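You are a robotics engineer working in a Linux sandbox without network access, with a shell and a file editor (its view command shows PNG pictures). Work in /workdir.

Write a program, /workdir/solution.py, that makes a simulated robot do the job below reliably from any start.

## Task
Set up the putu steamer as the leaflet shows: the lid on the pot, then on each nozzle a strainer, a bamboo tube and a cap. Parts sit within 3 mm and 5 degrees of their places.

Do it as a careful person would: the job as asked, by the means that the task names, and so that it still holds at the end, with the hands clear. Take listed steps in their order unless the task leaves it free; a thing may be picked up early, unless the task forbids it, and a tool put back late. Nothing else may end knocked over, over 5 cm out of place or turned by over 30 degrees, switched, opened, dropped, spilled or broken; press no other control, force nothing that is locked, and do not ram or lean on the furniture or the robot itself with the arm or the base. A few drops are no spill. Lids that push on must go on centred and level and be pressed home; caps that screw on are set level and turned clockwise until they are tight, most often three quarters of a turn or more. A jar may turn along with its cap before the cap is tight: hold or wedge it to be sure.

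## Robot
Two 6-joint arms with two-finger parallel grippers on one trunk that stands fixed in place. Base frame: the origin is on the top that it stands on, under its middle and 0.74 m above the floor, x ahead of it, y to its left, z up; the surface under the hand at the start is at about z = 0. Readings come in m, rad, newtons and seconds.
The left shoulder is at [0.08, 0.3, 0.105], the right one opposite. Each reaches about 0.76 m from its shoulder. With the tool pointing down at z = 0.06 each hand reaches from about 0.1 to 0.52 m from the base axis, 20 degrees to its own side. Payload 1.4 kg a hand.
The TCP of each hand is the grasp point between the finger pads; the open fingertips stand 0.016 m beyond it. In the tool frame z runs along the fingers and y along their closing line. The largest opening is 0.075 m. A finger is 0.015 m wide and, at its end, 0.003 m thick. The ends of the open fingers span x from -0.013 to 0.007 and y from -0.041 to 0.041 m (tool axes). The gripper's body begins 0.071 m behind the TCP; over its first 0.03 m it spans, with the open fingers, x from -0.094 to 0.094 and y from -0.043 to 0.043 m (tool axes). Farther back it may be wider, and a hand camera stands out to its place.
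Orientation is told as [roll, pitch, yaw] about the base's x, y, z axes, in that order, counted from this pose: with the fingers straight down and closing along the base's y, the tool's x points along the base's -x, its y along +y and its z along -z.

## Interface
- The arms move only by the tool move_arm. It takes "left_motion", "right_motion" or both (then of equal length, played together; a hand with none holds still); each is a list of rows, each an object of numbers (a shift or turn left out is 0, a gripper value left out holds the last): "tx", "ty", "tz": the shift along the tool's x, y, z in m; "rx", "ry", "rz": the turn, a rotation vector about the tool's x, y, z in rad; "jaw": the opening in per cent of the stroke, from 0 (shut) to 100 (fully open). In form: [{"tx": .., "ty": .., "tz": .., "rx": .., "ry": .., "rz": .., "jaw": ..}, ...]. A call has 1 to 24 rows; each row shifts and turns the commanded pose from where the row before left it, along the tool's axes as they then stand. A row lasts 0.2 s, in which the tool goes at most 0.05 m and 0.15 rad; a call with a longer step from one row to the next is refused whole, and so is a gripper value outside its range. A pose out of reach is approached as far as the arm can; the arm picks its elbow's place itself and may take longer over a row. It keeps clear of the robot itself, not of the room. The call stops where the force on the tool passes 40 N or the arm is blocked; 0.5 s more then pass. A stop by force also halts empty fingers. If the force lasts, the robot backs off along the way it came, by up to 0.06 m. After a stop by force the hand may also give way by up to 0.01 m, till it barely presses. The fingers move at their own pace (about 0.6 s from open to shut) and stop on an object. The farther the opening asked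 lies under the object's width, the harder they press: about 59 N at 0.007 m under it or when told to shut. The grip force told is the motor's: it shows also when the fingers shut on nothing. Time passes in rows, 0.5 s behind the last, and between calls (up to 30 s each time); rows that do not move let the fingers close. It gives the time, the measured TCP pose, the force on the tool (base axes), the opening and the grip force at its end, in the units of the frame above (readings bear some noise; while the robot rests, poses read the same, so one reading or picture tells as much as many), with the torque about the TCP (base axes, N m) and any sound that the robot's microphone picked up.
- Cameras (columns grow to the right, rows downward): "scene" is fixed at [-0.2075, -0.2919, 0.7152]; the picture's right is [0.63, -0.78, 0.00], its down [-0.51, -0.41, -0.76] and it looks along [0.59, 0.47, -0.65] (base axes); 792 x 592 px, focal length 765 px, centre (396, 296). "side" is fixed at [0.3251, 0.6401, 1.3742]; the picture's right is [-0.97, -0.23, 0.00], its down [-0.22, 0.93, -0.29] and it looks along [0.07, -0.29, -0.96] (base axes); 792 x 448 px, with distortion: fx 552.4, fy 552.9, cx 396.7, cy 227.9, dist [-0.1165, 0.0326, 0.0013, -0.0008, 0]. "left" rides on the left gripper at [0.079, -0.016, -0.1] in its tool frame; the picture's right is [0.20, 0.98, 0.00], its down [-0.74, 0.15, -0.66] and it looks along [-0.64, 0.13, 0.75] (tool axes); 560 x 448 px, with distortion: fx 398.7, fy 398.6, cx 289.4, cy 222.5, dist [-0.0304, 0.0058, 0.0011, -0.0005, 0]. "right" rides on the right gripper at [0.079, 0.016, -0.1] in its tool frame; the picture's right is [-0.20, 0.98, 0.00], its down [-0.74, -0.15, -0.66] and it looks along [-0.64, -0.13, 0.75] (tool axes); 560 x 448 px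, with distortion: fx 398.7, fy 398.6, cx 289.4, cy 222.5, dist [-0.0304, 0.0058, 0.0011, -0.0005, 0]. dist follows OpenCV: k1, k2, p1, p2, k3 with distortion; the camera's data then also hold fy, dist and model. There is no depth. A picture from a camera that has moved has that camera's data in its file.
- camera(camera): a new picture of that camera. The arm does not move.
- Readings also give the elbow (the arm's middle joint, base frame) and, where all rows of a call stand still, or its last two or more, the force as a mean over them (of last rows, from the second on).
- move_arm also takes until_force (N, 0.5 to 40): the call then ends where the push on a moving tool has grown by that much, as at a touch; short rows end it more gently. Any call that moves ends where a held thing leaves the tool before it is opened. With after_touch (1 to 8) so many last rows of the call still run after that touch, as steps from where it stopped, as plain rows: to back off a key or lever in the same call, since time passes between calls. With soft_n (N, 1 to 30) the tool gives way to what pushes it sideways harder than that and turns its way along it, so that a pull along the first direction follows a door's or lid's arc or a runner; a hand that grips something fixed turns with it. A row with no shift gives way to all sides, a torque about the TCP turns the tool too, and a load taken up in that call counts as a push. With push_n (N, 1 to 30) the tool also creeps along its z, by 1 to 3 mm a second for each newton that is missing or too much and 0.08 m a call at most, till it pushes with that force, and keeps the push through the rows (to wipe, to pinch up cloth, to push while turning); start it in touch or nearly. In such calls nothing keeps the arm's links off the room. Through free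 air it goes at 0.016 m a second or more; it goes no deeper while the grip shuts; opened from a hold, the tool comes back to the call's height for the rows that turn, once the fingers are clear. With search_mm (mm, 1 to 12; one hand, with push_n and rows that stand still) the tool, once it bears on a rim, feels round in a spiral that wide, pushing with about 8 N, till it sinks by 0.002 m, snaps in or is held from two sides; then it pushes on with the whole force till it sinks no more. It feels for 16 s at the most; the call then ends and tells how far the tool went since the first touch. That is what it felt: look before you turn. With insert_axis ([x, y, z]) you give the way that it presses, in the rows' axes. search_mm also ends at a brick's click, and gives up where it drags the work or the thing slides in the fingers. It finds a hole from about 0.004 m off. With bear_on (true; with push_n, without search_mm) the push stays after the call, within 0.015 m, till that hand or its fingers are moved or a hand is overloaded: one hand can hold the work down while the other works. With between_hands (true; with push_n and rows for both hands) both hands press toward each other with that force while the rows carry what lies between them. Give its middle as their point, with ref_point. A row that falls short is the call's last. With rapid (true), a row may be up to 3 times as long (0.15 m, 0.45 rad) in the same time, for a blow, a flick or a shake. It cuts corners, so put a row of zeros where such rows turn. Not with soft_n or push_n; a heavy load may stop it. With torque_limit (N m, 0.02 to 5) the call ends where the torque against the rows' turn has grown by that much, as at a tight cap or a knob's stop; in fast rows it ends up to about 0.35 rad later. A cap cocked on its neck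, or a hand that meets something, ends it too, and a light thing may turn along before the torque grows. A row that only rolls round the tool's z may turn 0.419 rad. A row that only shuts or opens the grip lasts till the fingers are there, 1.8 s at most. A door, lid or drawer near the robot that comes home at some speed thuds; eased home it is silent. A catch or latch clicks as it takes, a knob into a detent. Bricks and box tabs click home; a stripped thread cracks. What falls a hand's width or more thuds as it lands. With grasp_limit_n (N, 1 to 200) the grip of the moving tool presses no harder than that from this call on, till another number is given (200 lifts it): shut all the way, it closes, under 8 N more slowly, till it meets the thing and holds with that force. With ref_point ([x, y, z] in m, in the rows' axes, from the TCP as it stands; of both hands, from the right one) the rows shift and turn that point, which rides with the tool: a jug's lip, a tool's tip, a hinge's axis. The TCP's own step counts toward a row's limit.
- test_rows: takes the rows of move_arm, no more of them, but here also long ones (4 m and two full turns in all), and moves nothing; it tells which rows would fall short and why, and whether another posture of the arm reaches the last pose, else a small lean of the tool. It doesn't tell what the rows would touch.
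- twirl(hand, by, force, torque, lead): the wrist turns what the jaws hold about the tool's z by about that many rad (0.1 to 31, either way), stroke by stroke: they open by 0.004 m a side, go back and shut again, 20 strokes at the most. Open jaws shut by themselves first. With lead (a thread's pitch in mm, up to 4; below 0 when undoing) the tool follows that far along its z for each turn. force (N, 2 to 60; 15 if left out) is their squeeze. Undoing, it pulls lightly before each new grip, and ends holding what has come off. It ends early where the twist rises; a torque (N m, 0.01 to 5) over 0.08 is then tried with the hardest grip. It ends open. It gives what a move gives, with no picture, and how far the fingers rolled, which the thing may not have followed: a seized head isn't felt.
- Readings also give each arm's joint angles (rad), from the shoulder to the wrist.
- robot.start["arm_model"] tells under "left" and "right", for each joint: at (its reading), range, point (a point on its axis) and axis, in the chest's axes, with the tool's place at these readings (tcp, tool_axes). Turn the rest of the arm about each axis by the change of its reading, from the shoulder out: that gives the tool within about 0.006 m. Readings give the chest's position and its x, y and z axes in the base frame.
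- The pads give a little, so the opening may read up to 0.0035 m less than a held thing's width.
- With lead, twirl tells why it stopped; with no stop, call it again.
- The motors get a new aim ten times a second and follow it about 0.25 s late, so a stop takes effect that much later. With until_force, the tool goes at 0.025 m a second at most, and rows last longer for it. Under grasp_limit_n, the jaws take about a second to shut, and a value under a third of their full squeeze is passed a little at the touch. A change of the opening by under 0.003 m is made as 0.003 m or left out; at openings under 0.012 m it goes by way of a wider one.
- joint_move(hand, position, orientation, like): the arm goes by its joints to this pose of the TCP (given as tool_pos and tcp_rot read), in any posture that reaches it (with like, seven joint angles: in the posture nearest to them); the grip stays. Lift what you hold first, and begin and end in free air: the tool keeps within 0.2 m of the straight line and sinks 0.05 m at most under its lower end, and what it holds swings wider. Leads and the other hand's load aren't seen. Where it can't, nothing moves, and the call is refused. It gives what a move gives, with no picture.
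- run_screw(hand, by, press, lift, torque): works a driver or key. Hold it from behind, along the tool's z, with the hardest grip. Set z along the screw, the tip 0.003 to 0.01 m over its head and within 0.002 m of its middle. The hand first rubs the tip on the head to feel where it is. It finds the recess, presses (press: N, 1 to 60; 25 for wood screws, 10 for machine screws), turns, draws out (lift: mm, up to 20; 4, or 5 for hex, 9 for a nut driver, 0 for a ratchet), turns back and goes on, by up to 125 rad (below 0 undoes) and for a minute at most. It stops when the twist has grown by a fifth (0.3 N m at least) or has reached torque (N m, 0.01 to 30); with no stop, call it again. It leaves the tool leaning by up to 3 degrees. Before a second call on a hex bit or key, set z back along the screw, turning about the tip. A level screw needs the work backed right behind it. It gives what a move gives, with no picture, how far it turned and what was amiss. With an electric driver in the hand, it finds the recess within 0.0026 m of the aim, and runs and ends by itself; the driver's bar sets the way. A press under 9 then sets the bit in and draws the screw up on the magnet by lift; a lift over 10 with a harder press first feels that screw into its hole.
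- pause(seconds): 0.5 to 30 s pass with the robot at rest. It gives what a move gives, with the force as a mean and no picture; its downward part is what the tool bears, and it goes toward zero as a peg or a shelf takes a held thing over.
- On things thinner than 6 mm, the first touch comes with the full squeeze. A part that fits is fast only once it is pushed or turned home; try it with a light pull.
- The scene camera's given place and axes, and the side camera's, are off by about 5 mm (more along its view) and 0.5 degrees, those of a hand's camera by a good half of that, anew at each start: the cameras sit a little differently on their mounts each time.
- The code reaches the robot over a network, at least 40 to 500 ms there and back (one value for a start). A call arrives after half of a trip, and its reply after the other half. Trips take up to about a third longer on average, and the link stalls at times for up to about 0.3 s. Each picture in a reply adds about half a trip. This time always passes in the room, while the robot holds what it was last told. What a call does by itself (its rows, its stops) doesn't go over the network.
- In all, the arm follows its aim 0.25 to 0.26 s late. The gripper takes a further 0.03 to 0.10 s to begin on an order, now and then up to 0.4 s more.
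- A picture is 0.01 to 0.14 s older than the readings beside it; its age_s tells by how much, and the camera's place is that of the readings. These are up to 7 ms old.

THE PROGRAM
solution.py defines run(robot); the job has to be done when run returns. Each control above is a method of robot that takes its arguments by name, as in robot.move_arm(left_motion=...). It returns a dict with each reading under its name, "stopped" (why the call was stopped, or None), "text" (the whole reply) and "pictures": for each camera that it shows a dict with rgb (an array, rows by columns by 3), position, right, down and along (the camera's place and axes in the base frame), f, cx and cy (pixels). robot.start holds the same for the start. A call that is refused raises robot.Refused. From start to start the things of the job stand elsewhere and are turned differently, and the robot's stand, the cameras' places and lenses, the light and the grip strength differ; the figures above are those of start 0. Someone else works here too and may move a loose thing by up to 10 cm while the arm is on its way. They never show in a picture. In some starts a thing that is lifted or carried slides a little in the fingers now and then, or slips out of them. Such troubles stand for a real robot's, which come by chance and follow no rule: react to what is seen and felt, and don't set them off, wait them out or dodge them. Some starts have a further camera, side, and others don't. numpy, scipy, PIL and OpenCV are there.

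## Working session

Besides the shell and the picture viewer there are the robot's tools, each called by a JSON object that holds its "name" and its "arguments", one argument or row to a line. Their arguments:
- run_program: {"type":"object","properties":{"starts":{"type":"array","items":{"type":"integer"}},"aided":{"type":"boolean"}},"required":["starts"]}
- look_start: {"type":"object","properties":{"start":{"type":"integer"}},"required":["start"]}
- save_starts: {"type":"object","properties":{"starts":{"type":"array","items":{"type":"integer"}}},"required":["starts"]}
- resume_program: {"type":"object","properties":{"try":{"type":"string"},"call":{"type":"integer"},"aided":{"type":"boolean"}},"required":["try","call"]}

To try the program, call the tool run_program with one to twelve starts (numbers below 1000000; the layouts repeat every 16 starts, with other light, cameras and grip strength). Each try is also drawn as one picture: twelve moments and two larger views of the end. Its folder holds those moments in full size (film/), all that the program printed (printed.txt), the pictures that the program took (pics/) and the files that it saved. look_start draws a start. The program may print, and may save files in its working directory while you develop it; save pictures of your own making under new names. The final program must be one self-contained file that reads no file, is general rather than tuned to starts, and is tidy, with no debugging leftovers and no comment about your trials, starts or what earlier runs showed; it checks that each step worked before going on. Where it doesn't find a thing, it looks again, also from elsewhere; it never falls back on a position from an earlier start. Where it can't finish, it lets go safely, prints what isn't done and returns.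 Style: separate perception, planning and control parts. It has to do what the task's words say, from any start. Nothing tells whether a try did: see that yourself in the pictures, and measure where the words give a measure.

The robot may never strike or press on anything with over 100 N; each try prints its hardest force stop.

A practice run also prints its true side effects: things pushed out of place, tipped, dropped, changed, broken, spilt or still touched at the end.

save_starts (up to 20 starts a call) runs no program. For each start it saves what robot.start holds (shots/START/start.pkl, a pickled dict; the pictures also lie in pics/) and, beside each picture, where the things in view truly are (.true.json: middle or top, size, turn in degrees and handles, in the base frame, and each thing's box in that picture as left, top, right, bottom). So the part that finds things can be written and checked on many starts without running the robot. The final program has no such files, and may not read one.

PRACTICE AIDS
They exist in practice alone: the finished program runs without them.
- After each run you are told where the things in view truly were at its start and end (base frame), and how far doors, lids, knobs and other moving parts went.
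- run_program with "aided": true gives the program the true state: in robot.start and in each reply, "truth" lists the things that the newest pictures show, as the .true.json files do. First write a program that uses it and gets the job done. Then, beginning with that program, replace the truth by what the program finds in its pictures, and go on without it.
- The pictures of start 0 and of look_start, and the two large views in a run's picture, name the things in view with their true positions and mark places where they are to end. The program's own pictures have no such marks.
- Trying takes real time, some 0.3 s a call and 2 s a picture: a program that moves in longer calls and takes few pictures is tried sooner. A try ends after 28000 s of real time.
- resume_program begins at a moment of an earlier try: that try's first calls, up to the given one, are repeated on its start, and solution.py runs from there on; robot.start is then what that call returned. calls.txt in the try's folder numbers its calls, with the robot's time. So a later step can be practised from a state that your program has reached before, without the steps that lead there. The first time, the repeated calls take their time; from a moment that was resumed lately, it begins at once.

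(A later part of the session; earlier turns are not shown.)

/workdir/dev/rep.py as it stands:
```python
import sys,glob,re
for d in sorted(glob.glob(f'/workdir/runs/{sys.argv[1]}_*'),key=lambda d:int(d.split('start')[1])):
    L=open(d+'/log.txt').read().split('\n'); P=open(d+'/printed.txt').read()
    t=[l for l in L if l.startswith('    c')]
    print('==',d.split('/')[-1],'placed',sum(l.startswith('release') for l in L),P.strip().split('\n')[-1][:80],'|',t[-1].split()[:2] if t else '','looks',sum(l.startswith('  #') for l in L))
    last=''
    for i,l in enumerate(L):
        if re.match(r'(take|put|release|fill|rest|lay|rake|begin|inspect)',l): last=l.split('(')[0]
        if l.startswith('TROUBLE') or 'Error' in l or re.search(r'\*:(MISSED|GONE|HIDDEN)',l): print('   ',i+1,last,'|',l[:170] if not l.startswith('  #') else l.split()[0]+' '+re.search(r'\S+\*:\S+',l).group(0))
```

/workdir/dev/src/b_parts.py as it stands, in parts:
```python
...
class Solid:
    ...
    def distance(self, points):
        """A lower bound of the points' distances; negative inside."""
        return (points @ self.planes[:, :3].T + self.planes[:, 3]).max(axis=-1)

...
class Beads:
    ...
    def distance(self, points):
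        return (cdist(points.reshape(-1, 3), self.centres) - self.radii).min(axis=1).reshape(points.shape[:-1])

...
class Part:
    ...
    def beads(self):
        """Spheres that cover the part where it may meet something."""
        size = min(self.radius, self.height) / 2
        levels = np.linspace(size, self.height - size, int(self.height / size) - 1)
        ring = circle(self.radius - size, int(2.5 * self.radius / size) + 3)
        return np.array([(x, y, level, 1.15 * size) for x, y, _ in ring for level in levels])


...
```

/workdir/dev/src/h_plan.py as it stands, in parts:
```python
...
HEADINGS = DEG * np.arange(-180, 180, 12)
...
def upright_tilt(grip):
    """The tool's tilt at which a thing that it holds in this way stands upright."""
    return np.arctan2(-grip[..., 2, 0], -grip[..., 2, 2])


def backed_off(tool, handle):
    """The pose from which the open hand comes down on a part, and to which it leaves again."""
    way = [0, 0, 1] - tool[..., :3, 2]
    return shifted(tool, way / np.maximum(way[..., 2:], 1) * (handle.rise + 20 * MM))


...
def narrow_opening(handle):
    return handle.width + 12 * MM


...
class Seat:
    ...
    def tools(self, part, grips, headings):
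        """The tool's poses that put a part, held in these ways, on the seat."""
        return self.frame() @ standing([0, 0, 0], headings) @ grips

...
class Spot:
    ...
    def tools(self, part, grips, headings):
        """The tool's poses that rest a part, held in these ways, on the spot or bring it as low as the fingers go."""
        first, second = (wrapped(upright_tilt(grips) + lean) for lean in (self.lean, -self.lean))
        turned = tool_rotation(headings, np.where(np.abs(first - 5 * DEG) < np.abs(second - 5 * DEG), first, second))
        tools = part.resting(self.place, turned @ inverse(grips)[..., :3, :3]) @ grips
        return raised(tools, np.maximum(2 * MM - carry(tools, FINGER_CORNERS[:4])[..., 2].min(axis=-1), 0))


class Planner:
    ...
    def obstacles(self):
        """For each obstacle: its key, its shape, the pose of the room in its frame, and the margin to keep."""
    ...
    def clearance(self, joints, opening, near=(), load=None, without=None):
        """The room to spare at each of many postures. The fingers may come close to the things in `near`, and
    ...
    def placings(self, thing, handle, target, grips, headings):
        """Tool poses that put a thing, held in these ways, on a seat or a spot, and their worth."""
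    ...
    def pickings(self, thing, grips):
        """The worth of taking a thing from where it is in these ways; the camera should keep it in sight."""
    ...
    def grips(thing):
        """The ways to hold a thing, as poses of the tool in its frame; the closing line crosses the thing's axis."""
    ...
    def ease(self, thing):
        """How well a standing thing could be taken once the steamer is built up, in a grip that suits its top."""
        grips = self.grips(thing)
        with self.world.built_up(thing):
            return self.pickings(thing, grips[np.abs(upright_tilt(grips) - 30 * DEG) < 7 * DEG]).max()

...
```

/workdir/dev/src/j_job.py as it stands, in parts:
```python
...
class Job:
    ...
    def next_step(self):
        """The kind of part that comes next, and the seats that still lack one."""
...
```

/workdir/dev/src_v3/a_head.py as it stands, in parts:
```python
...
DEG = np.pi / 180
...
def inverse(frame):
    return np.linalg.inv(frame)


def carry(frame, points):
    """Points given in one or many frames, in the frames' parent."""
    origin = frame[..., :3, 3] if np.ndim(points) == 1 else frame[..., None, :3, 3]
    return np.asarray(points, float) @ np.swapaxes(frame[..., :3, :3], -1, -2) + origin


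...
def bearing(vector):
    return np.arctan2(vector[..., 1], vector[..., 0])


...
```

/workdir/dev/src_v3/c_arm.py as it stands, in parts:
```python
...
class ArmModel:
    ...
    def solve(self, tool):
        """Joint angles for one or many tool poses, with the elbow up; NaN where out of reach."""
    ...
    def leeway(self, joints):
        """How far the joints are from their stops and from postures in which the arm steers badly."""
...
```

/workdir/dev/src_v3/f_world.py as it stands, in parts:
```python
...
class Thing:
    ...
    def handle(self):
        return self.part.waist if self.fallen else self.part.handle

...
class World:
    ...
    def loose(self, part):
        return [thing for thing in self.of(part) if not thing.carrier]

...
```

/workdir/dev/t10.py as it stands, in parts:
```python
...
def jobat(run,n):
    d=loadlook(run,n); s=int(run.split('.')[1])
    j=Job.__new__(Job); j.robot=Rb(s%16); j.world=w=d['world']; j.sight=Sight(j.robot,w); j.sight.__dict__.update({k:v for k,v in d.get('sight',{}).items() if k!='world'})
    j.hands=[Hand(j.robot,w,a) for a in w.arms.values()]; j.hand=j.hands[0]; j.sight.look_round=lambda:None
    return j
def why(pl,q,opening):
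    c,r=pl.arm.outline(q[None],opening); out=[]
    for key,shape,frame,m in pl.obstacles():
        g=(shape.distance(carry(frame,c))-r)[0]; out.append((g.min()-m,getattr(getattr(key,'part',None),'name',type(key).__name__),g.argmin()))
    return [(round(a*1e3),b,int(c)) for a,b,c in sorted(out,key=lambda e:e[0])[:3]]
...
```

{"name": "run_program", "arguments": {
  "starts": [81,83,85,90,86,92],
  "aided": true
}}

```text
start 81: the program ran to its end; ended at 797 s after 445 calls; force stops 0; side effects: none; picture: runs/017_start81/film.png
truly, at the start (base frame, m): putu pot middle [0.4, 0.193, 0.038], turned -8.0 degrees; nozzle lid middle [0.729, -0.06, 0.019], turned 170.0 degrees; brass strainer middle [0.453, -0.147, 0.007], turned 133.0 degrees; bamboo tube middle [0.155, -0.041, 0.04], turned -170.0 degrees; wooden cap middle [0.192, 0.042, 0.015], turned -8.0 degrees; brass strainer middle [0.593, 0.167, 0.007], turned 57.0 degrees; bamboo tube middle [0.252, -0.049, 0.04], turned -72.0 degrees; wooden cap middle [0.202, 0.2, 0.015], turned -86.0 degrees; brass strainer middle [0.758, 0.181, 0.007], turned 173.0 degrees; bamboo tube middle [0.391, -0.014, 0.04], turned -118.0 degrees; wooden cap middle [0.073, 0.09, 0.015], turned -134.0 degrees; steamer leaflet middle [0.473, -0.346, 0.133], turned -170.0 degrees
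truly, at the end (base frame, m): putu pot middle [0.4, 0.193, 0.038], turned -8.0 degrees; nozzle lid middle [0.4, 0.192, 0.086], turned -151.0 degrees; bamboo tube middle [0.338, 0.193, 0.118], turned -123.0 degrees; wooden cap middle [0.431, 0.138, 0.165], turned 27.0 degrees; bamboo tube middle [0.43, 0.138, 0.118], turned -38.0 degrees; wooden cap middle [0.338, 0.192, 0.165], turned -123.0 degrees; bamboo tube middle [0.432, 0.245, 0.118], turned -84.0 degrees; wooden cap middle [0.433, 0.246, 0.165], turned -98.0 degrees; steamer leaflet middle [0.473, -0.346, 0.133], turned -170.0 degrees
Setback: the tube isn't where it was
The steamer is set up.

start 83: the program ran to its end; ended at 625 s after 367 calls; force stops 0; side effects: none; picture: runs/017_start83/film.png
truly, at the start (base frame, m): putu pot middle [0.456, 0.286, 0.038], turned -124.0 degrees; nozzle lid middle [0.676, 0.427, 0.019], turned 134.0 degrees; brass strainer middle [0.604, 0.576, 0.007], turned 160.0 degrees; bamboo tube middle [0.372, 0.034, 0.04], turned 117.0 degrees; wooden cap middle [0.253, 0.118, 0.015], turned -5.0 degrees; brass strainer middle [0.499, 0.484, 0.007], turned -155.0 degrees; bamboo tube middle [0.104, 0.094, 0.04], turned 127.0 degrees; wooden cap middle [0.151, 0.18, 0.015], turned -128.0 degrees; brass strainer middle [0.573, 0.655, 0.007], turned -36.0 degrees; bamboo tube middle [0.302, 0.205, 0.04], turned -167.0 degrees; wooden cap middle [0.292, -0.041, 0.015], turned 147.0 degrees; steamer leaflet middle [0.659, 0.032, 0.133], turned -134.0 degrees
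truly, at the end (base frame, m): putu pot middle [0.456, 0.286, 0.038], turned -124.0 degrees; nozzle lid middle [0.457, 0.284, 0.086], turned 114.0 degrees; bamboo tube middle [0.507, 0.247, 0.118], turned 152.0 degrees; wooden cap middle [0.464, 0.347, 0.165], turned 55.0 degrees; bamboo tube middle [0.4, 0.26, 0.118], turned -173.0 degrees; wooden cap middle [0.401, 0.26, 0.165], turned 4.0 degrees; bamboo tube middle [0.464, 0.347, 0.118], turned -130.0 degrees; wooden cap middle [0.508, 0.248, 0.165], turned -165.0 degrees
Setback: the planned grip on the lid doesn't fit any more
The steamer is set up.

start 85: the program ran to its end; ended at 764 s after 358 calls; force stops 0; side effects: none; picture: runs/017_start85/film.png
truly, at the start (base frame, m): putu pot middle [0.351, 0.244, 0.038], turned -132.0 degrees; nozzle lid middle [0.612, 0.324, 0.019], turned -134.0 degrees; brass strainer middle [0.226, 0.143, 0.007], turned 107.0 degrees; bamboo tube middle [0.385, -0.032, 0.04], turned -141.0 degrees; wooden cap middle [0.207, -0.127, 0.015], turned -19.0 degrees; brass strainer middle [0.437, 0.454, 0.007], turned 78.0 degrees; bamboo tube middle [0.234, 0.007, 0.04], turned 134.0 degrees; wooden cap middle [0.16, 0.27, 0.015], turned -89.0 degrees; brass strainer middle [0.498, 0.512, 0.007], turned 160.0 degrees; bamboo tube middle [0.513, 0.106, 0.04], turned -158.0 degrees; wooden cap middle [0.128, 0.027, 0.015], turned 154.0 degrees; steamer leaflet middle [0.573, -0.1, 0.133], turned -146.0 degrees
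truly, at the end (base frame, m): putu pot middle [0.37, 0.337, 0.038], turned -132.0 degrees; nozzle lid middle [0.368, 0.337, 0.086], turned -138.0 degrees; bamboo tube middle [0.308, 0.325, 0.118], turned -80.0 degrees; wooden cap middle [0.41, 0.29, 0.165], turned 53.0 degrees; bamboo tube middle [0.388, 0.397, 0.118], turned -153.0 degrees; wooden cap middle [0.308, 0.326, 0.165], turned -88.0 degrees; bamboo tube middle [0.41, 0.29, 0.118], turned -134.0 degrees; wooden cap middle [0.388, 0.398, 0.165], turned -122.0 degrees; steamer leaflet middle [0.564, -0.092, 0.133], turned -149.0 degrees
Setback: the left arm finds no clear way
The steamer is set up.

start 90: the program ran to its end; ended at 886 s after 356 calls; force stops 0; side effects: none; picture: runs/017_start90/film.png
truly, at the start (base frame, m): putu pot middle [0.394, 0.001, 0.038], turned 179.0 degrees; nozzle lid middle [0.664, -0.042, 0.019], turned 174.0 degrees; brass strainer middle [0.201, -0.08, 0.007], turned 50.0 degrees; bamboo tube middle [0.189, -0.174, 0.04], turned 168.0 degrees; wooden cap middle [0.327, 0.201, 0.015], turned 47.0 degrees; brass strainer middle [0.634, 0.126, 0.007], turned -12.0 degrees; bamboo tube middle [0.125, -0.003, 0.04], turned 143.0 degrees; wooden cap middle [0.417, -0.158, 0.015], turned 142.0 degrees; brass strainer middle [0.506, 0.143, 0.007], turned 107.0 degrees; bamboo tube middle [0.186, 0.172, 0.04], turned 3.0 degrees; wooden cap middle [0.219, -0.001, 0.015], turned 1.0 degrees; steamer leaflet middle [0.444, -0.347, 0.133], turned -172.0 degrees
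truly, at the end (base frame, m): putu pot middle [0.394, 0.001, 0.038], turned 179.0 degrees; nozzle lid middle [0.395, 0.0, 0.086], turned 175.0 degrees; brass strainer middle [0.452, 0.026, 0.097], turned 111.0 degrees; bamboo tube middle [0.452, 0.025, 0.118], turned -156.0 degrees; wooden cap middle [0.345, 0.035, 0.165], turned 23.0 degrees; bamboo tube middle [0.39, -0.062, 0.118], turned 180.0 degrees; wooden cap middle [0.575, 0.062, 0.015], turned 94.0 degrees; bamboo tube middle [0.345, 0.035, 0.118], turned -33.0 degrees; wooden cap middle [0.391, -0.062, 0.165], turned 13.0 degrees; steamer leaflet middle [0.444, -0.347, 0.133], turned -172.0 degrees
Setback: no cap can be reached
Setback: no cap can be reached
Setback: no cap can be reached
Setback: no cap can be reached
Setback: no cap can be reached
Setback: no cap can be reached
Setback: no cap can be reached
Setback: no cap can be reached
Setback: no cap can be reached
Setback: no cap can be reached
Not in place: 1 of 3 caps.

start 86: the program ran to its end; ended at 614 s after 361 calls; force stops 0; side effects: none; picture: runs/017_start86/film.png
truly, at the start (base frame, m): putu pot middle [0.351, 0.329, 0.038], turned 133.0 degrees; nozzle lid middle [0.683, 0.403, 0.019], turned -136.0 degrees; brass strainer middle [0.536, 0.597, 0.007], turned 159.0 degrees; bamboo tube middle [0.212, -0.048, 0.04], turned 40.0 degrees; wooden cap middle [0.407, 0.157, 0.015], turned -160.0 degrees; brass strainer middle [0.48, 0.429, 0.007], turned -16.0 degrees; bamboo tube middle [0.289, 0.047, 0.04], turned -75.0 degrees; wooden cap middle [0.162, 0.362, 0.015], turned 64.0 degrees; brass strainer middle [0.429, 0.548, 0.007], turned 39.0 degrees; bamboo tube middle [0.207, 0.134, 0.04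], turned -92.0 degrees; wooden cap middle [0.055, 0.098, 0.015], turned -156.0 degrees; steamer leaflet middle [0.553, 0.022, 0.133], turned -123.0 degrees
truly, at the end (base frame, m): putu pot middle [0.351, 0.329, 0.038], turned 133.0 degrees; nozzle lid middle [0.351, 0.329, 0.086], turned -149.0 degrees; bamboo tube middle [0.381, 0.383, 0.118], turned 125.0 degrees; wooden cap middle [0.383, 0.277, 0.165], turned -137.0 degrees; bamboo tube middle [0.289, 0.328, 0.118], turned 40.0 degrees; wooden cap middle [0.381, 0.384, 0.165], turned 76.0 degrees; bamboo tube middle [0.383, 0.276, 0.118], turned -56.0 degrees; wooden cap middle [0.288, 0.328, 0.165], turned 1.0 degrees; steamer leaflet middle [0.553, 0.022, 0.133], turned -123.0 degrees
Setback: stopped in row 7 (left hand): the held thing left the tool; the commanded pose is now the measured one
The steamer is set up.

start 92: the program ran to its end; ended at 675 s after 316 calls; force stops 0; side effects: none; picture: runs/017_start92/film.png
truly, at the start (base frame, m): putu pot middle [0.409, 0.27, 0.038], turned -135.0 degrees; nozzle lid middle [0.627, 0.383, 0.019], turned -132.0 degrees; brass strainer middle [0.555, 0.531, 0.007], turned 145.0 degrees; bamboo tube middle [0.304, 0.115, 0.04], turned -157.0 degrees; wooden cap middle [0.198, 0.369, 0.015], turned -151.0 degrees; brass strainer middle [0.485, 0.586, 0.007], turned -90.0 degrees; bamboo tube middle [0.173, 0.239, 0.04], turned -60.0 degrees; wooden cap middle [0.225, 0.169, 0.015], turned 95.0 degrees; brass strainer middle [0.496, 0.474, 0.007], turned -48.0 degrees; bamboo tube middle [0.131, -0.087, 0.04], turned 0.0 degrees; wooden cap middle [0.181, -0.002, 0.015], turned -146.0 degrees; steamer leaflet middle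 [0.653, 0.029, 0.133], turned -127.0 degrees
truly, at the end (base frame, m): putu pot middle [0.409, 0.27, 0.038], turned -135.0 degrees; nozzle lid middle [0.408, 0.271, 0.086], turned -126.0 degrees; bamboo tube middle [0.415, 0.333, 0.118], turned -120.0 degrees; wooden cap middle [0.352, 0.245, 0.165], turned -91.0 degrees; bamboo tube middle [0.459, 0.234, 0.118], turned -72.0 degrees; wooden cap middle [0.416, 0.334, 0.165], turned 107.0 degrees; bamboo tube middle [0.352, 0.245, 0.118], turned 72.0 degrees; wooden cap middle [0.46, 0.235, 0.165], turned -86.0 degrees
Setback: no cap can be reached
Setback: no cap can be reached
Setback: no cap can be reached
The steamer is set up.
```

```bash
cd /workdir/dev; python rep.py 017
```

```text
== 017_start81 placed 10 The steamer is set up. | ['c443', '796s'] looks 176
    367 take tube[0.162 -0.043 0.000]  | TROUBLE the tube isn't where it was
== 017_start83 placed 10 The steamer is set up. | ['c365', '624s'] looks 143
    34 take lid[0.670 0.429 -0.000]  | TROUBLE the planned grip on the lid doesn't fit any more
== 017_start85 placed 10 The steamer is set up. | ['c356', '762s'] looks 141
    251 put tube[0.231 0.007 0.019] seat1  | TROUBLE the left arm finds no clear way
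== 017_start86 placed 10 The steamer is set up. | ['c359', '613s'] looks 143
    214 put tube[0.279 0.042 0.020] seat1  | TROUBLE stopped in row 7 (left hand): the held thing left the tool; the commanded pose is now the measured one
== 017_start90 placed 9 Not in place: 1 of 3 caps. | ['c356', '886s'] looks 174
    397 fill cap  | TROUBLE no cap can be reached
    406 fill cap  | TROUBLE no cap can be reached
    415 fill cap  | TROUBLE no cap can be reached
    424 fill cap  | TROUBLE no cap can be reached
    433 fill cap  | TROUBLE no cap can be reached
    442 fill cap  | TROUBLE no cap can be reached
    451 fill cap  | TROUBLE no cap can be reached
    460 fill cap  | TROUBLE no cap can be reached
    469 fill cap  | TROUBLE no cap can be reached
    478 fill cap  | TROUBLE no cap can be reached
== 017_start92 placed 10 The steamer is set up. | ['c314', '674s'] looks 140
    355 fill cap  | TROUBLE no cap can be reached
    364 fill cap  | TROUBLE no cap can be reached
    373 fill cap  | TROUBLE no cap can be reached
```

View /workdir/runs/017_start90/film.png

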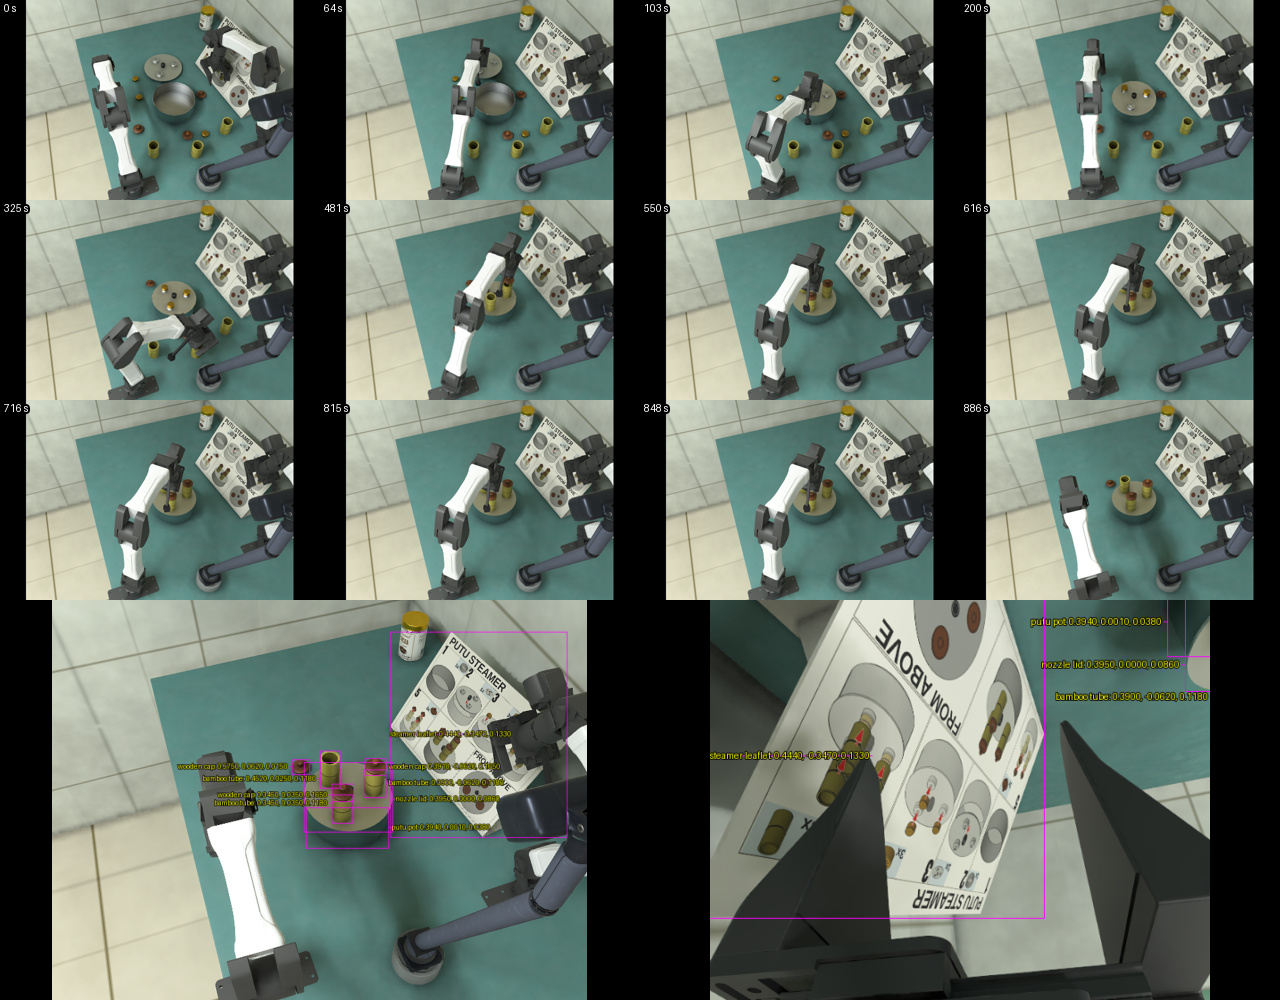

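```bash
cd /workdir; grep -nE "^(take|put|lay|rake|fill|TROUBLE|shifting|release)" runs/017_start90/log.txt | cut -c1-120 | head -70; echo; grep -nE "^(take|put|lay|rake|fill|TROUBLE|shifting)" runs/017_start92/log.txt | cut -c1-120 | tail -28; sed -n 385,400p runs/017_start90/log.txt | cut -c1-200; sed -n 372,392p runs/017_start92/log.txt | cut -c1-200
```

```text
24:fill lid (cpu 14)
27:take lid[0.664 -0.041 -0.000] (cpu 15)
41:put lid[0.661 -0.041 0.022] seatNone (cpu 18)
67:release lid[0.394 0.000 0.067] seatNone (cpu 22)
73:fill strainer (cpu 23)
76:take strainer[0.506 0.143 0.000] (cpu 25)
87:put strainer[0.506 0.144 0.020] seat2 (cpu 26)
98:release strainer[0.388 -0.062 0.091] seat2 (cpu 27)
103:fill strainer (cpu 27)
106:take strainer[0.201 -0.080 -0.000] (cpu 29)
117:put strainer[0.199 -0.078 0.021] seat0 (cpu 30)
132:release strainer[0.450 0.027 0.091] seat0 (cpu 32)
137:fill strainer (cpu 32)
140:shifting_plan strainer[0.633 0.126 0.000] (cpu 33)
141:take strainer[0.633 0.126 0.000] (cpu 40)
152:lay strainer[0.634 0.126 0.024] spot[0.48 0.16 0.00]L0 (cpu 41)
163:fill strainer (cpu 42)
166:take strainer[0.479 0.159 0.000] (cpu 43)
177:put strainer[0.479 0.161 0.019] seat1 (cpu 44)
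187:release strainer[0.343 0.037 0.091] seat1 (cpu 45)
192:fill tube (cpu 46)
195:shifting_plan cap[0.417 -0.157 -0.000] (cpu 47)
196:take cap[0.417 -0.157 -0.000] (cpu 48)
209:lay cap[0.419 -0.157 0.031] spot[0.58 0.06 0.00]L0 (cpu 49)
221:fill tube (cpu 51)
224:take tube[0.125 -0.001 0.000] (cpu 54)
235:put tube[0.125 -0.001 0.024] seat2 (cpu 55)
250:release tube[0.390 -0.060 0.078] seat2 (cpu 56)
255:fill tube (cpu 56)
258:take tube[0.188 -0.173 -0.000] (cpu 58)
270:put tube[0.187 -0.171 0.016] seat0 (cpu 59)
282:release tube[0.452 0.028 0.078] seat0 (cpu 61)
287:fill tube (cpu 62)
290:take tube[0.187 0.174 -0.000] (cpu 64)
301:put tube[0.186 0.175 0.023] seat1 (cpu 65)
315:release tube[0.344 0.039 0.078] seat1 (cpu 66)
320:fill cap (cpu 67)
323:take cap[0.219 0.002 -0.000] (cpu 69)
336:put cap[0.219 0.002 0.020] seat2 (cpu 70)
357:release cap[0.390 -0.060 0.150] seat2 (cpu 71)
362:fill cap (cpu 72)
365:take cap[0.328 0.204 -0.001] (cpu 74)
376:put cap[0.327 0.205 0.022] seat1 (cpu 75)
388:release cap[0.345 0.037 0.150] seat1 (cpu 78)
393:fill cap (cpu 79)
396:shifting_plan cap[0.574 0.065 -0.000] (cpu 80)
397:TROUBLE no cap can be reached
402:fill cap (cpu 109)
405:shifting_plan cap[0.574 0.065 -0.001] (cpu 110)
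406:TROUBLE no cap can be reached
411:fill cap (cpu 141)
414:shifting_plan cap[0.574 0.065 -0.001] (cpu 142)
415:TROUBLE no cap can be reached
420:fill cap (cpu 179)
423:shifting_plan cap[0.574 0.065 -0.001] (cpu 180)
424:TROUBLE no cap can be reached
429:fill cap (cpu 217)
432:shifting_plan cap[0.574 0.065 -0.001] (cpu 218)
433:TROUBLE no cap can be reached
438:fill cap (cpu 255)
441:shifting_plan cap[0.575 0.065 -0.001] (cpu 256)
442:TROUBLE no cap can be reached
447:fill cap (cpu 293)
450:shifting_plan cap[0.575 0.065 -0.001] (cpu 294)
451:TROUBLE no cap can be reached
456:fill cap (cpu 331)
459:shifting_plan cap[0.575 0.066 -0.001] (cpu 332)
460:TROUBLE no cap can be reached
465:fill cap (cpu 369)
468:shifting_plan cap[0.575 0.066 -0.001] (cpu 371)

163:put strainer[0.555 0.530 0.029] seat2 (cpu 34)
181:fill tube (cpu 36)
184:take tube[0.175 0.237 0.000] (cpu 37)
195:put tube[0.175 0.239 0.022] seat0 (cpu 38)
213:fill tube (cpu 40)
216:take tube[0.306 0.113 0.000] (cpu 43)
227:put tube[0.304 0.114 0.021] seat1 (cpu 44)
244:fill tube (cpu 47)
247:take tube[0.133 -0.091 0.001] (cpu 48)
259:put tube[0.130 -0.089 0.020] seat2 (cpu 49)
285:fill cap (cpu 52)
288:take cap[0.182 -0.005 -0.001] (cpu 55)
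300:put cap[0.181 -0.004 0.021] seat0 (cpu 57)
320:fill cap (cpu 58)
323:take cap[0.226 0.166 -0.000] (cpu 61)
334:put cap[0.225 0.167 0.023] seat1 (cpu 62)
351:fill cap (cpu 65)
354:shifting_plan cap[0.199 0.367 0.000] (cpu 67)
355:TROUBLE no cap can be reached
360:fill cap (cpu 112)
363:shifting_plan cap[0.199 0.367 0.000] (cpu 114)
364:TROUBLE no cap can be reached
369:fill cap (cpu 158)
372:shifting_plan cap[0.199 0.367 0.000] (cpu 160)
373:TROUBLE no cap can be reached
378:fill cap (cpu 209)
381:take cap[0.199 0.367 0.000] (cpu 212)
392:put cap[0.199 0.367 0.023] seat2 (cpu 213)
    c301 544s l m8 at[340.1 39.3 184.3] t30 err[0.7 -0.8 3.3] F[1 -0 2] gap14.7 
  #123 left c302 0.5s lid:0.99[-0 2 -0] tub:0.90[0 2 -0] tub:HIDDEN0.78 tub:0.81[-1 3 -0] cap*:0.84[0 2 -0] cap:0.73[-0 2 -0] cap:0.82[-1 2 -0]
      miss [0.7 -1.0 0.3] lean 0.3
release cap[0.345 0.037 0.150] seat1 (cpu 78)
    c303 546s l m1 at[339.7 39.4 182.9] t30 err[-0.4 -0.6 1.1] F[0 -1 1] gap27.7 
    c304 548s l m7 at[333.5 43.8 211.7] t30 err[1.1 -0.3 -2.7] F[-0 0 -1] gap27.7 
  #124 left c305 0.6s lid:0.99[-0 2 -0] tub:0.90[-0 2 -0] tub:0.81[-1 2 -0] cap:0.85[0 2 -0] cap:0.70[-0 2 -0] cap:0.82[-1 2 -0]
      miss [0.5 -1.1 0.2] lean 0.0
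fill cap (cpu 79)
  #125 scene c306 0.3s lid:1.00[-0 2 -0] tub:0.94x18[-0 2 -0] cap:0.72[-1 2 -0]
  #126 side c307 0.3s lid:0.95[-0 2 -0] tub:0.68[-1 3 -0] cap:0.70[-1 2 -0] cap:0.59[-1 3 -0]
shifting_plan cap[0.574 0.065 -0.000] (cpu 80)
TROUBLE no cap can be reached
recover (cpu 108)
  #127 left c308 0.4s lid:0.99[-0 2 -0] tub:0.87[-0 2 -0] tub:HIDDEN0.86 tub:0.79[-1 3 -0] cap:0.85[0 2 -0] cap:0.75[-1 2 -0] cap:0.83[-1 3 -0]
  #128 scene c309 0.3s lid:1.00[-0 2 -0] tub:0.94x16[-0 2 -0] cap:0.76[-1 2 -0]
shifting_plan cap[0.199 0.367 0.000] (cpu 160)
TROUBLE no cap can be reached
recover (cpu 209)
  #126 left c282 0.3s tub:0.89[-0 -3 -0] tub:HIDDEN0.92 cap:0.90[-0 -3 0] cap:0.85[-0 -4 -0]
  #127 scene c283 0.3s lid:0.88[0 -3 -0] tub:0.90[-0 -3 -0] tub:0.81[-0 -3 0] tub:0.93[0 -3 0] cap:0.88[-0 -3 0] cap:0.72[1 -2 0] cap:0.76[-1 -4 -0]
  #128 side c284 0.2s lid:0.93[0 -3 -0] tub:0.54[-0 -3 0] cap:0.90[-1 -4 -0]
fill cap (cpu 209)
  #129 scene c285 0.4s lid:0.88[0 -3 -0] tub:0.90[-0 -3 -0] tub:0.89[-0 -3 0] tub:0.96[0 -3 0] cap:0.87[-0 -4 0] cap:0.69[1 -2 0] cap:0.78[-1 -4 -0]
  #130 side c286 0.3s lid:0.93[0 -3 -0] tub:0.50[-0 -3 0] cap:0.84[-1 -4 -0]
take cap[0.199 0.367 0.000] (cpu 212)
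    c287 606s l m14 at[188.5 372.4 68.3] t20 err[-1.1 1.1 0.9] F[2 -0 0] gap39.6 
  #131 left c288 0.3s lid:HIDDEN0.88 cap:0.88[1 -2 0]
    c289 608s l m4 at[188.1 372.5 68.1] t20 err[-1.3 1.0 0.6] F[0 -1 -1] gap39.6 
    c290 610s l m7 at[193.5 370.0 38.7] t20 err[-0.9 1.0 -0.2] F[-0 2 1] gap39.6 
  #132 left c291 0.2s cap:0.87[1 -2 0]
    c292 613s l m4 at[193.6 370.2 36.1] t20 err[-1.0 1.1 0.0] F[-1 1 0] gap39.6 
    c293 614s l m4 at[193.7 369.6 36.0] t20 err[-0.9 0.6 -0.1] F[-1 1 1] gap39.6 
    c294 616s l m1 at[194.8 369.2 36.1] t20 err[0.1 0.2 0.0] F[0 2 0] gap14.6 
    c295 619s l m7 at[194.0 368.6 58.7] t20 err[-1.0 -0.4 -2.5] F[-1 0 -1] gap14.6 
  #133 left c296 0.4s lid:HIDDEN0.87 cap*:0.91[1 -2 -0]
put cap[0.199 0.367 0.023] seat2 (cpu 213)
```

```bash
cd /workdir/dev; cat > t11.py <<'E'
from t10 import *
def why2(pl,tools,opening,near,load=None,without=None):
    q=pl.arm.solve(tools); lee=pl.arm.model.leeway(q)
    if lee<0.03: return f'lee{lee:.2f}q{np.round(q,2)}'
    return f'{pl.clearance(q[None],opening,near=near,load=load,without=without)[0]*1e3:.0f} {why(pl,q,opening)[:2]}'
j=jobat(sys.argv[1],int(sys.argv[2])); p,seats=j.next_step(); th=j.world.loose(p)[0]; pl=j.hands[0].planner
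print(th.position,[s.place for s in seats], j.world.leaflet[:3,3])
g=pl.grips(th); t=pl.pickings(th,g); ut=np.rint(upright_tilt(g)/DEG)
print('pick',{int(u):round(t[ut==u].max(),2) for u in np.unique(ut) if t[ut==u].max()>0}, 'ease',pl.ease(th))
for s in seats:
  for u in np.unique(ut):
    G=g[ut==u][0]; tools,w=pl.placings(th,th.handle,s,G,HEADINGS)
    if u<10: continue
    q=pl.arm.solve(tools); lee=pl.arm.model.leeway(q); 
    print(u,round(w.max(),2),(w>0).sum(),'reach',(lee>.03).sum())
    if w.max()<0 and u in (25,35,45):
        for i in np.where(lee>.03)[0]:
            print('    h',round(np.degrees(bearing(tools[i,:3,2]))),why2(pl,tools[i],th.handle.width,s.near,(th.part,inverse(G)[None]),th),'|',why2(pl,backed_off(tools[i],th.handle),narrow_opening(th.handle),s.near,None,th))
E
python t11.py 017.90 126; python t11.py 017.92 120
```

```text
[ 0.5742  0.0643 -0.0005] [array([0.4514, 0.0274, 0.1499])] [ 0.4394 -0.3396  0.    ]
pick {-45: np.float64(2.65), -40: np.float64(2.68), -35: np.float64(2.72), 30: np.float64(3.36), 35: np.float64(3.36), 40: np.float64(2.89), 45: np.float64(2.9), 50: np.float64(2.88), 55: np.float64(2.86)} ease 3.0662372616102385
10.0 -1.0 0 reach 0
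15.0 -1.0 0 reach 0
20.0 -1.0 0 reach 0
25.0 -1.0 0 reach 5
    h -59 -0 [(-40, 'NoneType', 63), (8, 'tube', 23)] | lee-1.00q[nan nan nan nan nan nan]
    h -47 -1 [(-40, 'NoneType', 63), (8, 'tube', 23)] | lee-1.00q[nan nan nan nan nan nan]
    h -35 -0 [(-40, 'NoneType', 63), (8, 'tube', 23)] | lee-1.00q[nan nan nan nan nan nan]
    h -23 -0 [(-40, 'NoneType', 63), (8, 'tube', 23)] | lee-1.00q[nan nan nan nan nan nan]
    h -11 -0 [(-40, 'NoneType', 63), (8, 'tube', 23)] | lee-1.00q[nan nan nan nan nan nan]
30.0 -1.0 0 reach 7
35.0 -1.0 0 reach 9
    h -83 -0 [(-40, 'NoneType', 63), (8, 'tube', 23)] | lee-0.07q[ 0.45  0.77  0.39  1.61  1.   -0.87]
    h -71 -0 [(-40, 'NoneType', 63), (8, 'tube', 23)] | 69 [(-40, 'NoneType', 63), (40, 'tube', 23)]
    h -59 -0 [(-40, 'NoneType', 63), (8, 'tube', 23)] | 69 [(-40, 'NoneType', 63), (40, 'tube', 23)]
    h -47 -1 [(-40, 'NoneType', 63), (8, 'tube', 23)] | 68 [(-40, 'NoneType', 63), (40, 'tube', 23)]
    h -35 -0 [(-40, 'NoneType', 63), (8, 'tube', 23)] | 69 [(-40, 'NoneType', 63), (40, 'tube', 23)]
    h -23 -0 [(-40, 'NoneType', 63), (8, 'tube', 23)] | 71 [(-40, 'NoneType', 63), (40, 'tube', 23)]
    h -11 -0 [(-40, 'NoneType', 63), (8, 'tube', 23)] | 69 [(-40, 'NoneType', 63), (40, 'tube', 23)]
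    h 1 -0 [(-40, 'NoneType', 63), (8, 'tube', 23)] | 68 [(-40, 'NoneType', 63), (40, 'tube', 23)]
    h 13 -0 [(-40, 'NoneType', 63), (8, 'tube', 23)] | lee-0.04q[0.71 0.74 0.45 1.57 1.99 0.87]
40.0 -1.0 0 reach 11
45.0 -1.0 0 reach 11
    h -95 -1 [(-40, 'NoneType', 63), (8, 'tube', 23)] | lee-0.13q[ 0.37  0.79  0.4   1.66  0.76 -1.15]
    h -83 -0 [(-40, 'NoneType', 63), (8, 'tube', 23)] | 71 [(-40, 'NoneType', 63), (40, 'tube', 23)]
    h -71 -0 [(-40, 'NoneType', 63), (8, 'tube', 23)] | 69 [(-40, 'NoneType', 63), (40, 'tube', 23)]
    h -59 -0 [(-40, 'NoneType', 63), (8, 'tube', 23)] | 67 [(-40, 'NoneType', 63), (40, 'tube', 23)]
    h -47 -1 [(-40, 'NoneType', 63), (8, 'tube', 23)] | 66 [(-40, 'NoneType', 63), (40, 'tube', 23)]
    h -35 -0 [(-40, 'NoneType', 63), (8, 'tube', 23)] | 66 [(-40, 'NoneType', 63), (40, 'tube', 23)]
    h -23 -0 [(-40, 'NoneType', 63), (8, 'tube', 23)] | 60 [(-40, 'NoneType', 63), (40, 'tube', 23)]
    h -11 -0 [(-40, 'NoneType', 63), (8, 'tube', 23)] | 55 [(-40, 'NoneType', 63), (40, 'tube', 23)]
    h 1 -0 [(-40, 'NoneType', 63), (8, 'tube', 23)] | 59 [(-40, 'NoneType', 63), (40, 'tube', 23)]
    h 13 -0 [(-40, 'NoneType', 63), (8, 'tube', 23)] | 66 [(-40, 'NoneType', 63), (40, 'tube', 23)]
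    h 25 -0 [(-40, 'NoneType', 63), (8, 'tube', 23)] | lee-0.07q[0.8  0.74 0.49 1.6  2.24 1.15]
50.0 -1.0 0 reach 11
55.0 -1.0 0 reach 11
[0.1991 0.3673 0.0001] [array([0.3522, 0.2425, 0.15  ])] [0.6536 0.0348 0.    ]
pick {-45: np.float64(3.05), -40: np.float64(3.16), -35: np.float64(3.19), -30: np.float64(3.21), -25: np.float64(3.23), -20: np.float64(3.25), -15: np.float64(3.26), -10: np.float64(3.27), -5: np.float64(3.38), 0: np.float64(3.36), 5: np.float64(3.04), 10: np.float64(3.34), 15: np.float64(3.33), 20: np.float64(3.25), 25: np.float64(3.2), 30: np.float64(3.14), 35: np.float64(3.04), 40: np.float64(2.86), 45: np.float64(2.62)} ease 3.2036058435130506
10.0 -1.0 0 reach 11
15.0 -1.0 0 reach 11
20.0 -1.0 0 reach 12
25.0 -1.0 0 reach 13
    h -85 -0 [(-39, 'NoneType', 63), (8, 'tube', 0)] | lee-0.11q[ 0.05  0.13  1.31  1.65  1.14 -1.42]
    h -73 0 [(-39, 'NoneType', 63), (8, 'tube', 0)] | lee-0.01q[ 0.05  0.06  1.38  1.54  1.17 -1.18]
    h -61 -0 [(-39, 'NoneType', 63), (8, 'tube', 0)] | 71 [(-39, 'NoneType', 63), (39, 'tube', 0)]
    h -49 -0 [(-39, 'NoneType', 63), (8, 'tube', 0)] | 73 [(-39, 'NoneType', 63), (39, 'tube', 0)]
    h -36 -0 [(-39, 'NoneType', 63), (8, 'tube', 0)] | 75 [(-39, 'NoneType', 63), (39, 'tube', 0)]
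    h -24 -0 [(-39, 'NoneType', 63), (8, 'tube', 0)] | 77 [(-39, 'NoneType', 63), (39, 'tube', 0)]
    h -12 -0 [(-39, 'NoneType', 63), (8, 'tube', 0)] | 77 [(-39, 'NoneType', 63), (39, 'tube', 0)]
    h 0 -0 [(-39, 'NoneType', 63), (8, 'tube', 0)] | 78 [(-39, 'NoneType', 63), (39, 'tube', 0)]
    h 12 -0 [(-39, 'NoneType', 63), (8, 'tube', 0)] | 80 [(-39, 'NoneType', 63), (39, 'tube', 0)]
    h 24 -0 [(-39, 'NoneType', 63), (8, 'tube', 0)] | 81 [(-39, 'NoneType', 63), (39, 'tube', 0)]
    h 36 -0 [(-39, 'NoneType', 63), (8, 'tube', 0)] | 79 [(-39, 'NoneType', 63), (39, 'tube', 0)]
    h 48 -0 [(-39, 'NoneType', 63), (8, 'tube', 0)] | lee0.02q[0.32 0.05 1.4  1.52 1.97 1.1 ]
    h 60 0 [(-39, 'NoneType', 63), (8, 'tube', 0)] | lee-0.09q[0.32 0.11 1.33 1.62 2.   1.34]
30.0 -1.0 0 reach 13
35.0 0.88 1 reach 13
40.0 0.92 1 reach 12
45.0 0.94 1 reach 12
50.0 0.95 1 reach 12
55.0 -1.0 0 reach 11
```

```bash
cd /workdir/dev; cat > t12.py <<'E'
from t10 import *
for run,n in (('017.90',126),('017.92',120)):
    j=jobat(run,n); p,seats=j.next_step(); th=j.world.loose(p)[0]; pl=j.hands[0].planner; s=seats[0]
    sp=p.beads(); c=carry(s.frame(),sp[:,:3])
    for key,shape,frame,m in pl.obstacles():
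        g=(shape.distance(carry(frame,c))-sp[:,3]).min()
        if g<.03: print(run,getattr(getattr(key,'part',None),'name',key),key in s.near,round(g*1e3,1),m,getattr(key,'position',None),getattr(key,'confirmed',None),getattr(getattr(key,'seat',None),'nozzle',None))
    print(sp*1e3)
E
python t12.py
```

```text
017.90 cap False 2.5 0.003 [0.3451 0.0366 0.1497] True 1
017.90 tube True -9.8 0.003 [0.4513 0.0274 0.0778] True 0
[[ 11.75     0.      11.75    13.5125]
 [  8.3085   8.3085  11.75    13.5125]
 [  0.      11.75    11.75    13.5125]
 [ -8.3085   8.3085  11.75    13.5125]
 [-11.75     0.      11.75    13.5125]
 [ -8.3085  -8.3085  11.75    13.5125]
 [ -0.     -11.75    11.75    13.5125]
 [  8.3085  -8.3085  11.75    13.5125]]
017.92 tube True -9.8 0.003 [0.3522 0.2425 0.0779] True 2
017.92 cap False 2.9 0.003 [0.46   0.2313 0.1499] True 0
[[ 11.75     0.      11.75    13.5125]
 [  8.3085   8.3085  11.75    13.5125]
 [  0.      11.75    11.75    13.5125]
 [ -8.3085   8.3085  11.75    13.5125]
 [-11.75     0.      11.75    13.5125]
 [ -8.3085  -8.3085  11.75    13.5125]
 [ -0.     -11.75    11.75    13.5125]
 [  8.3085  -8.3085  11.75    13.5125]]
```

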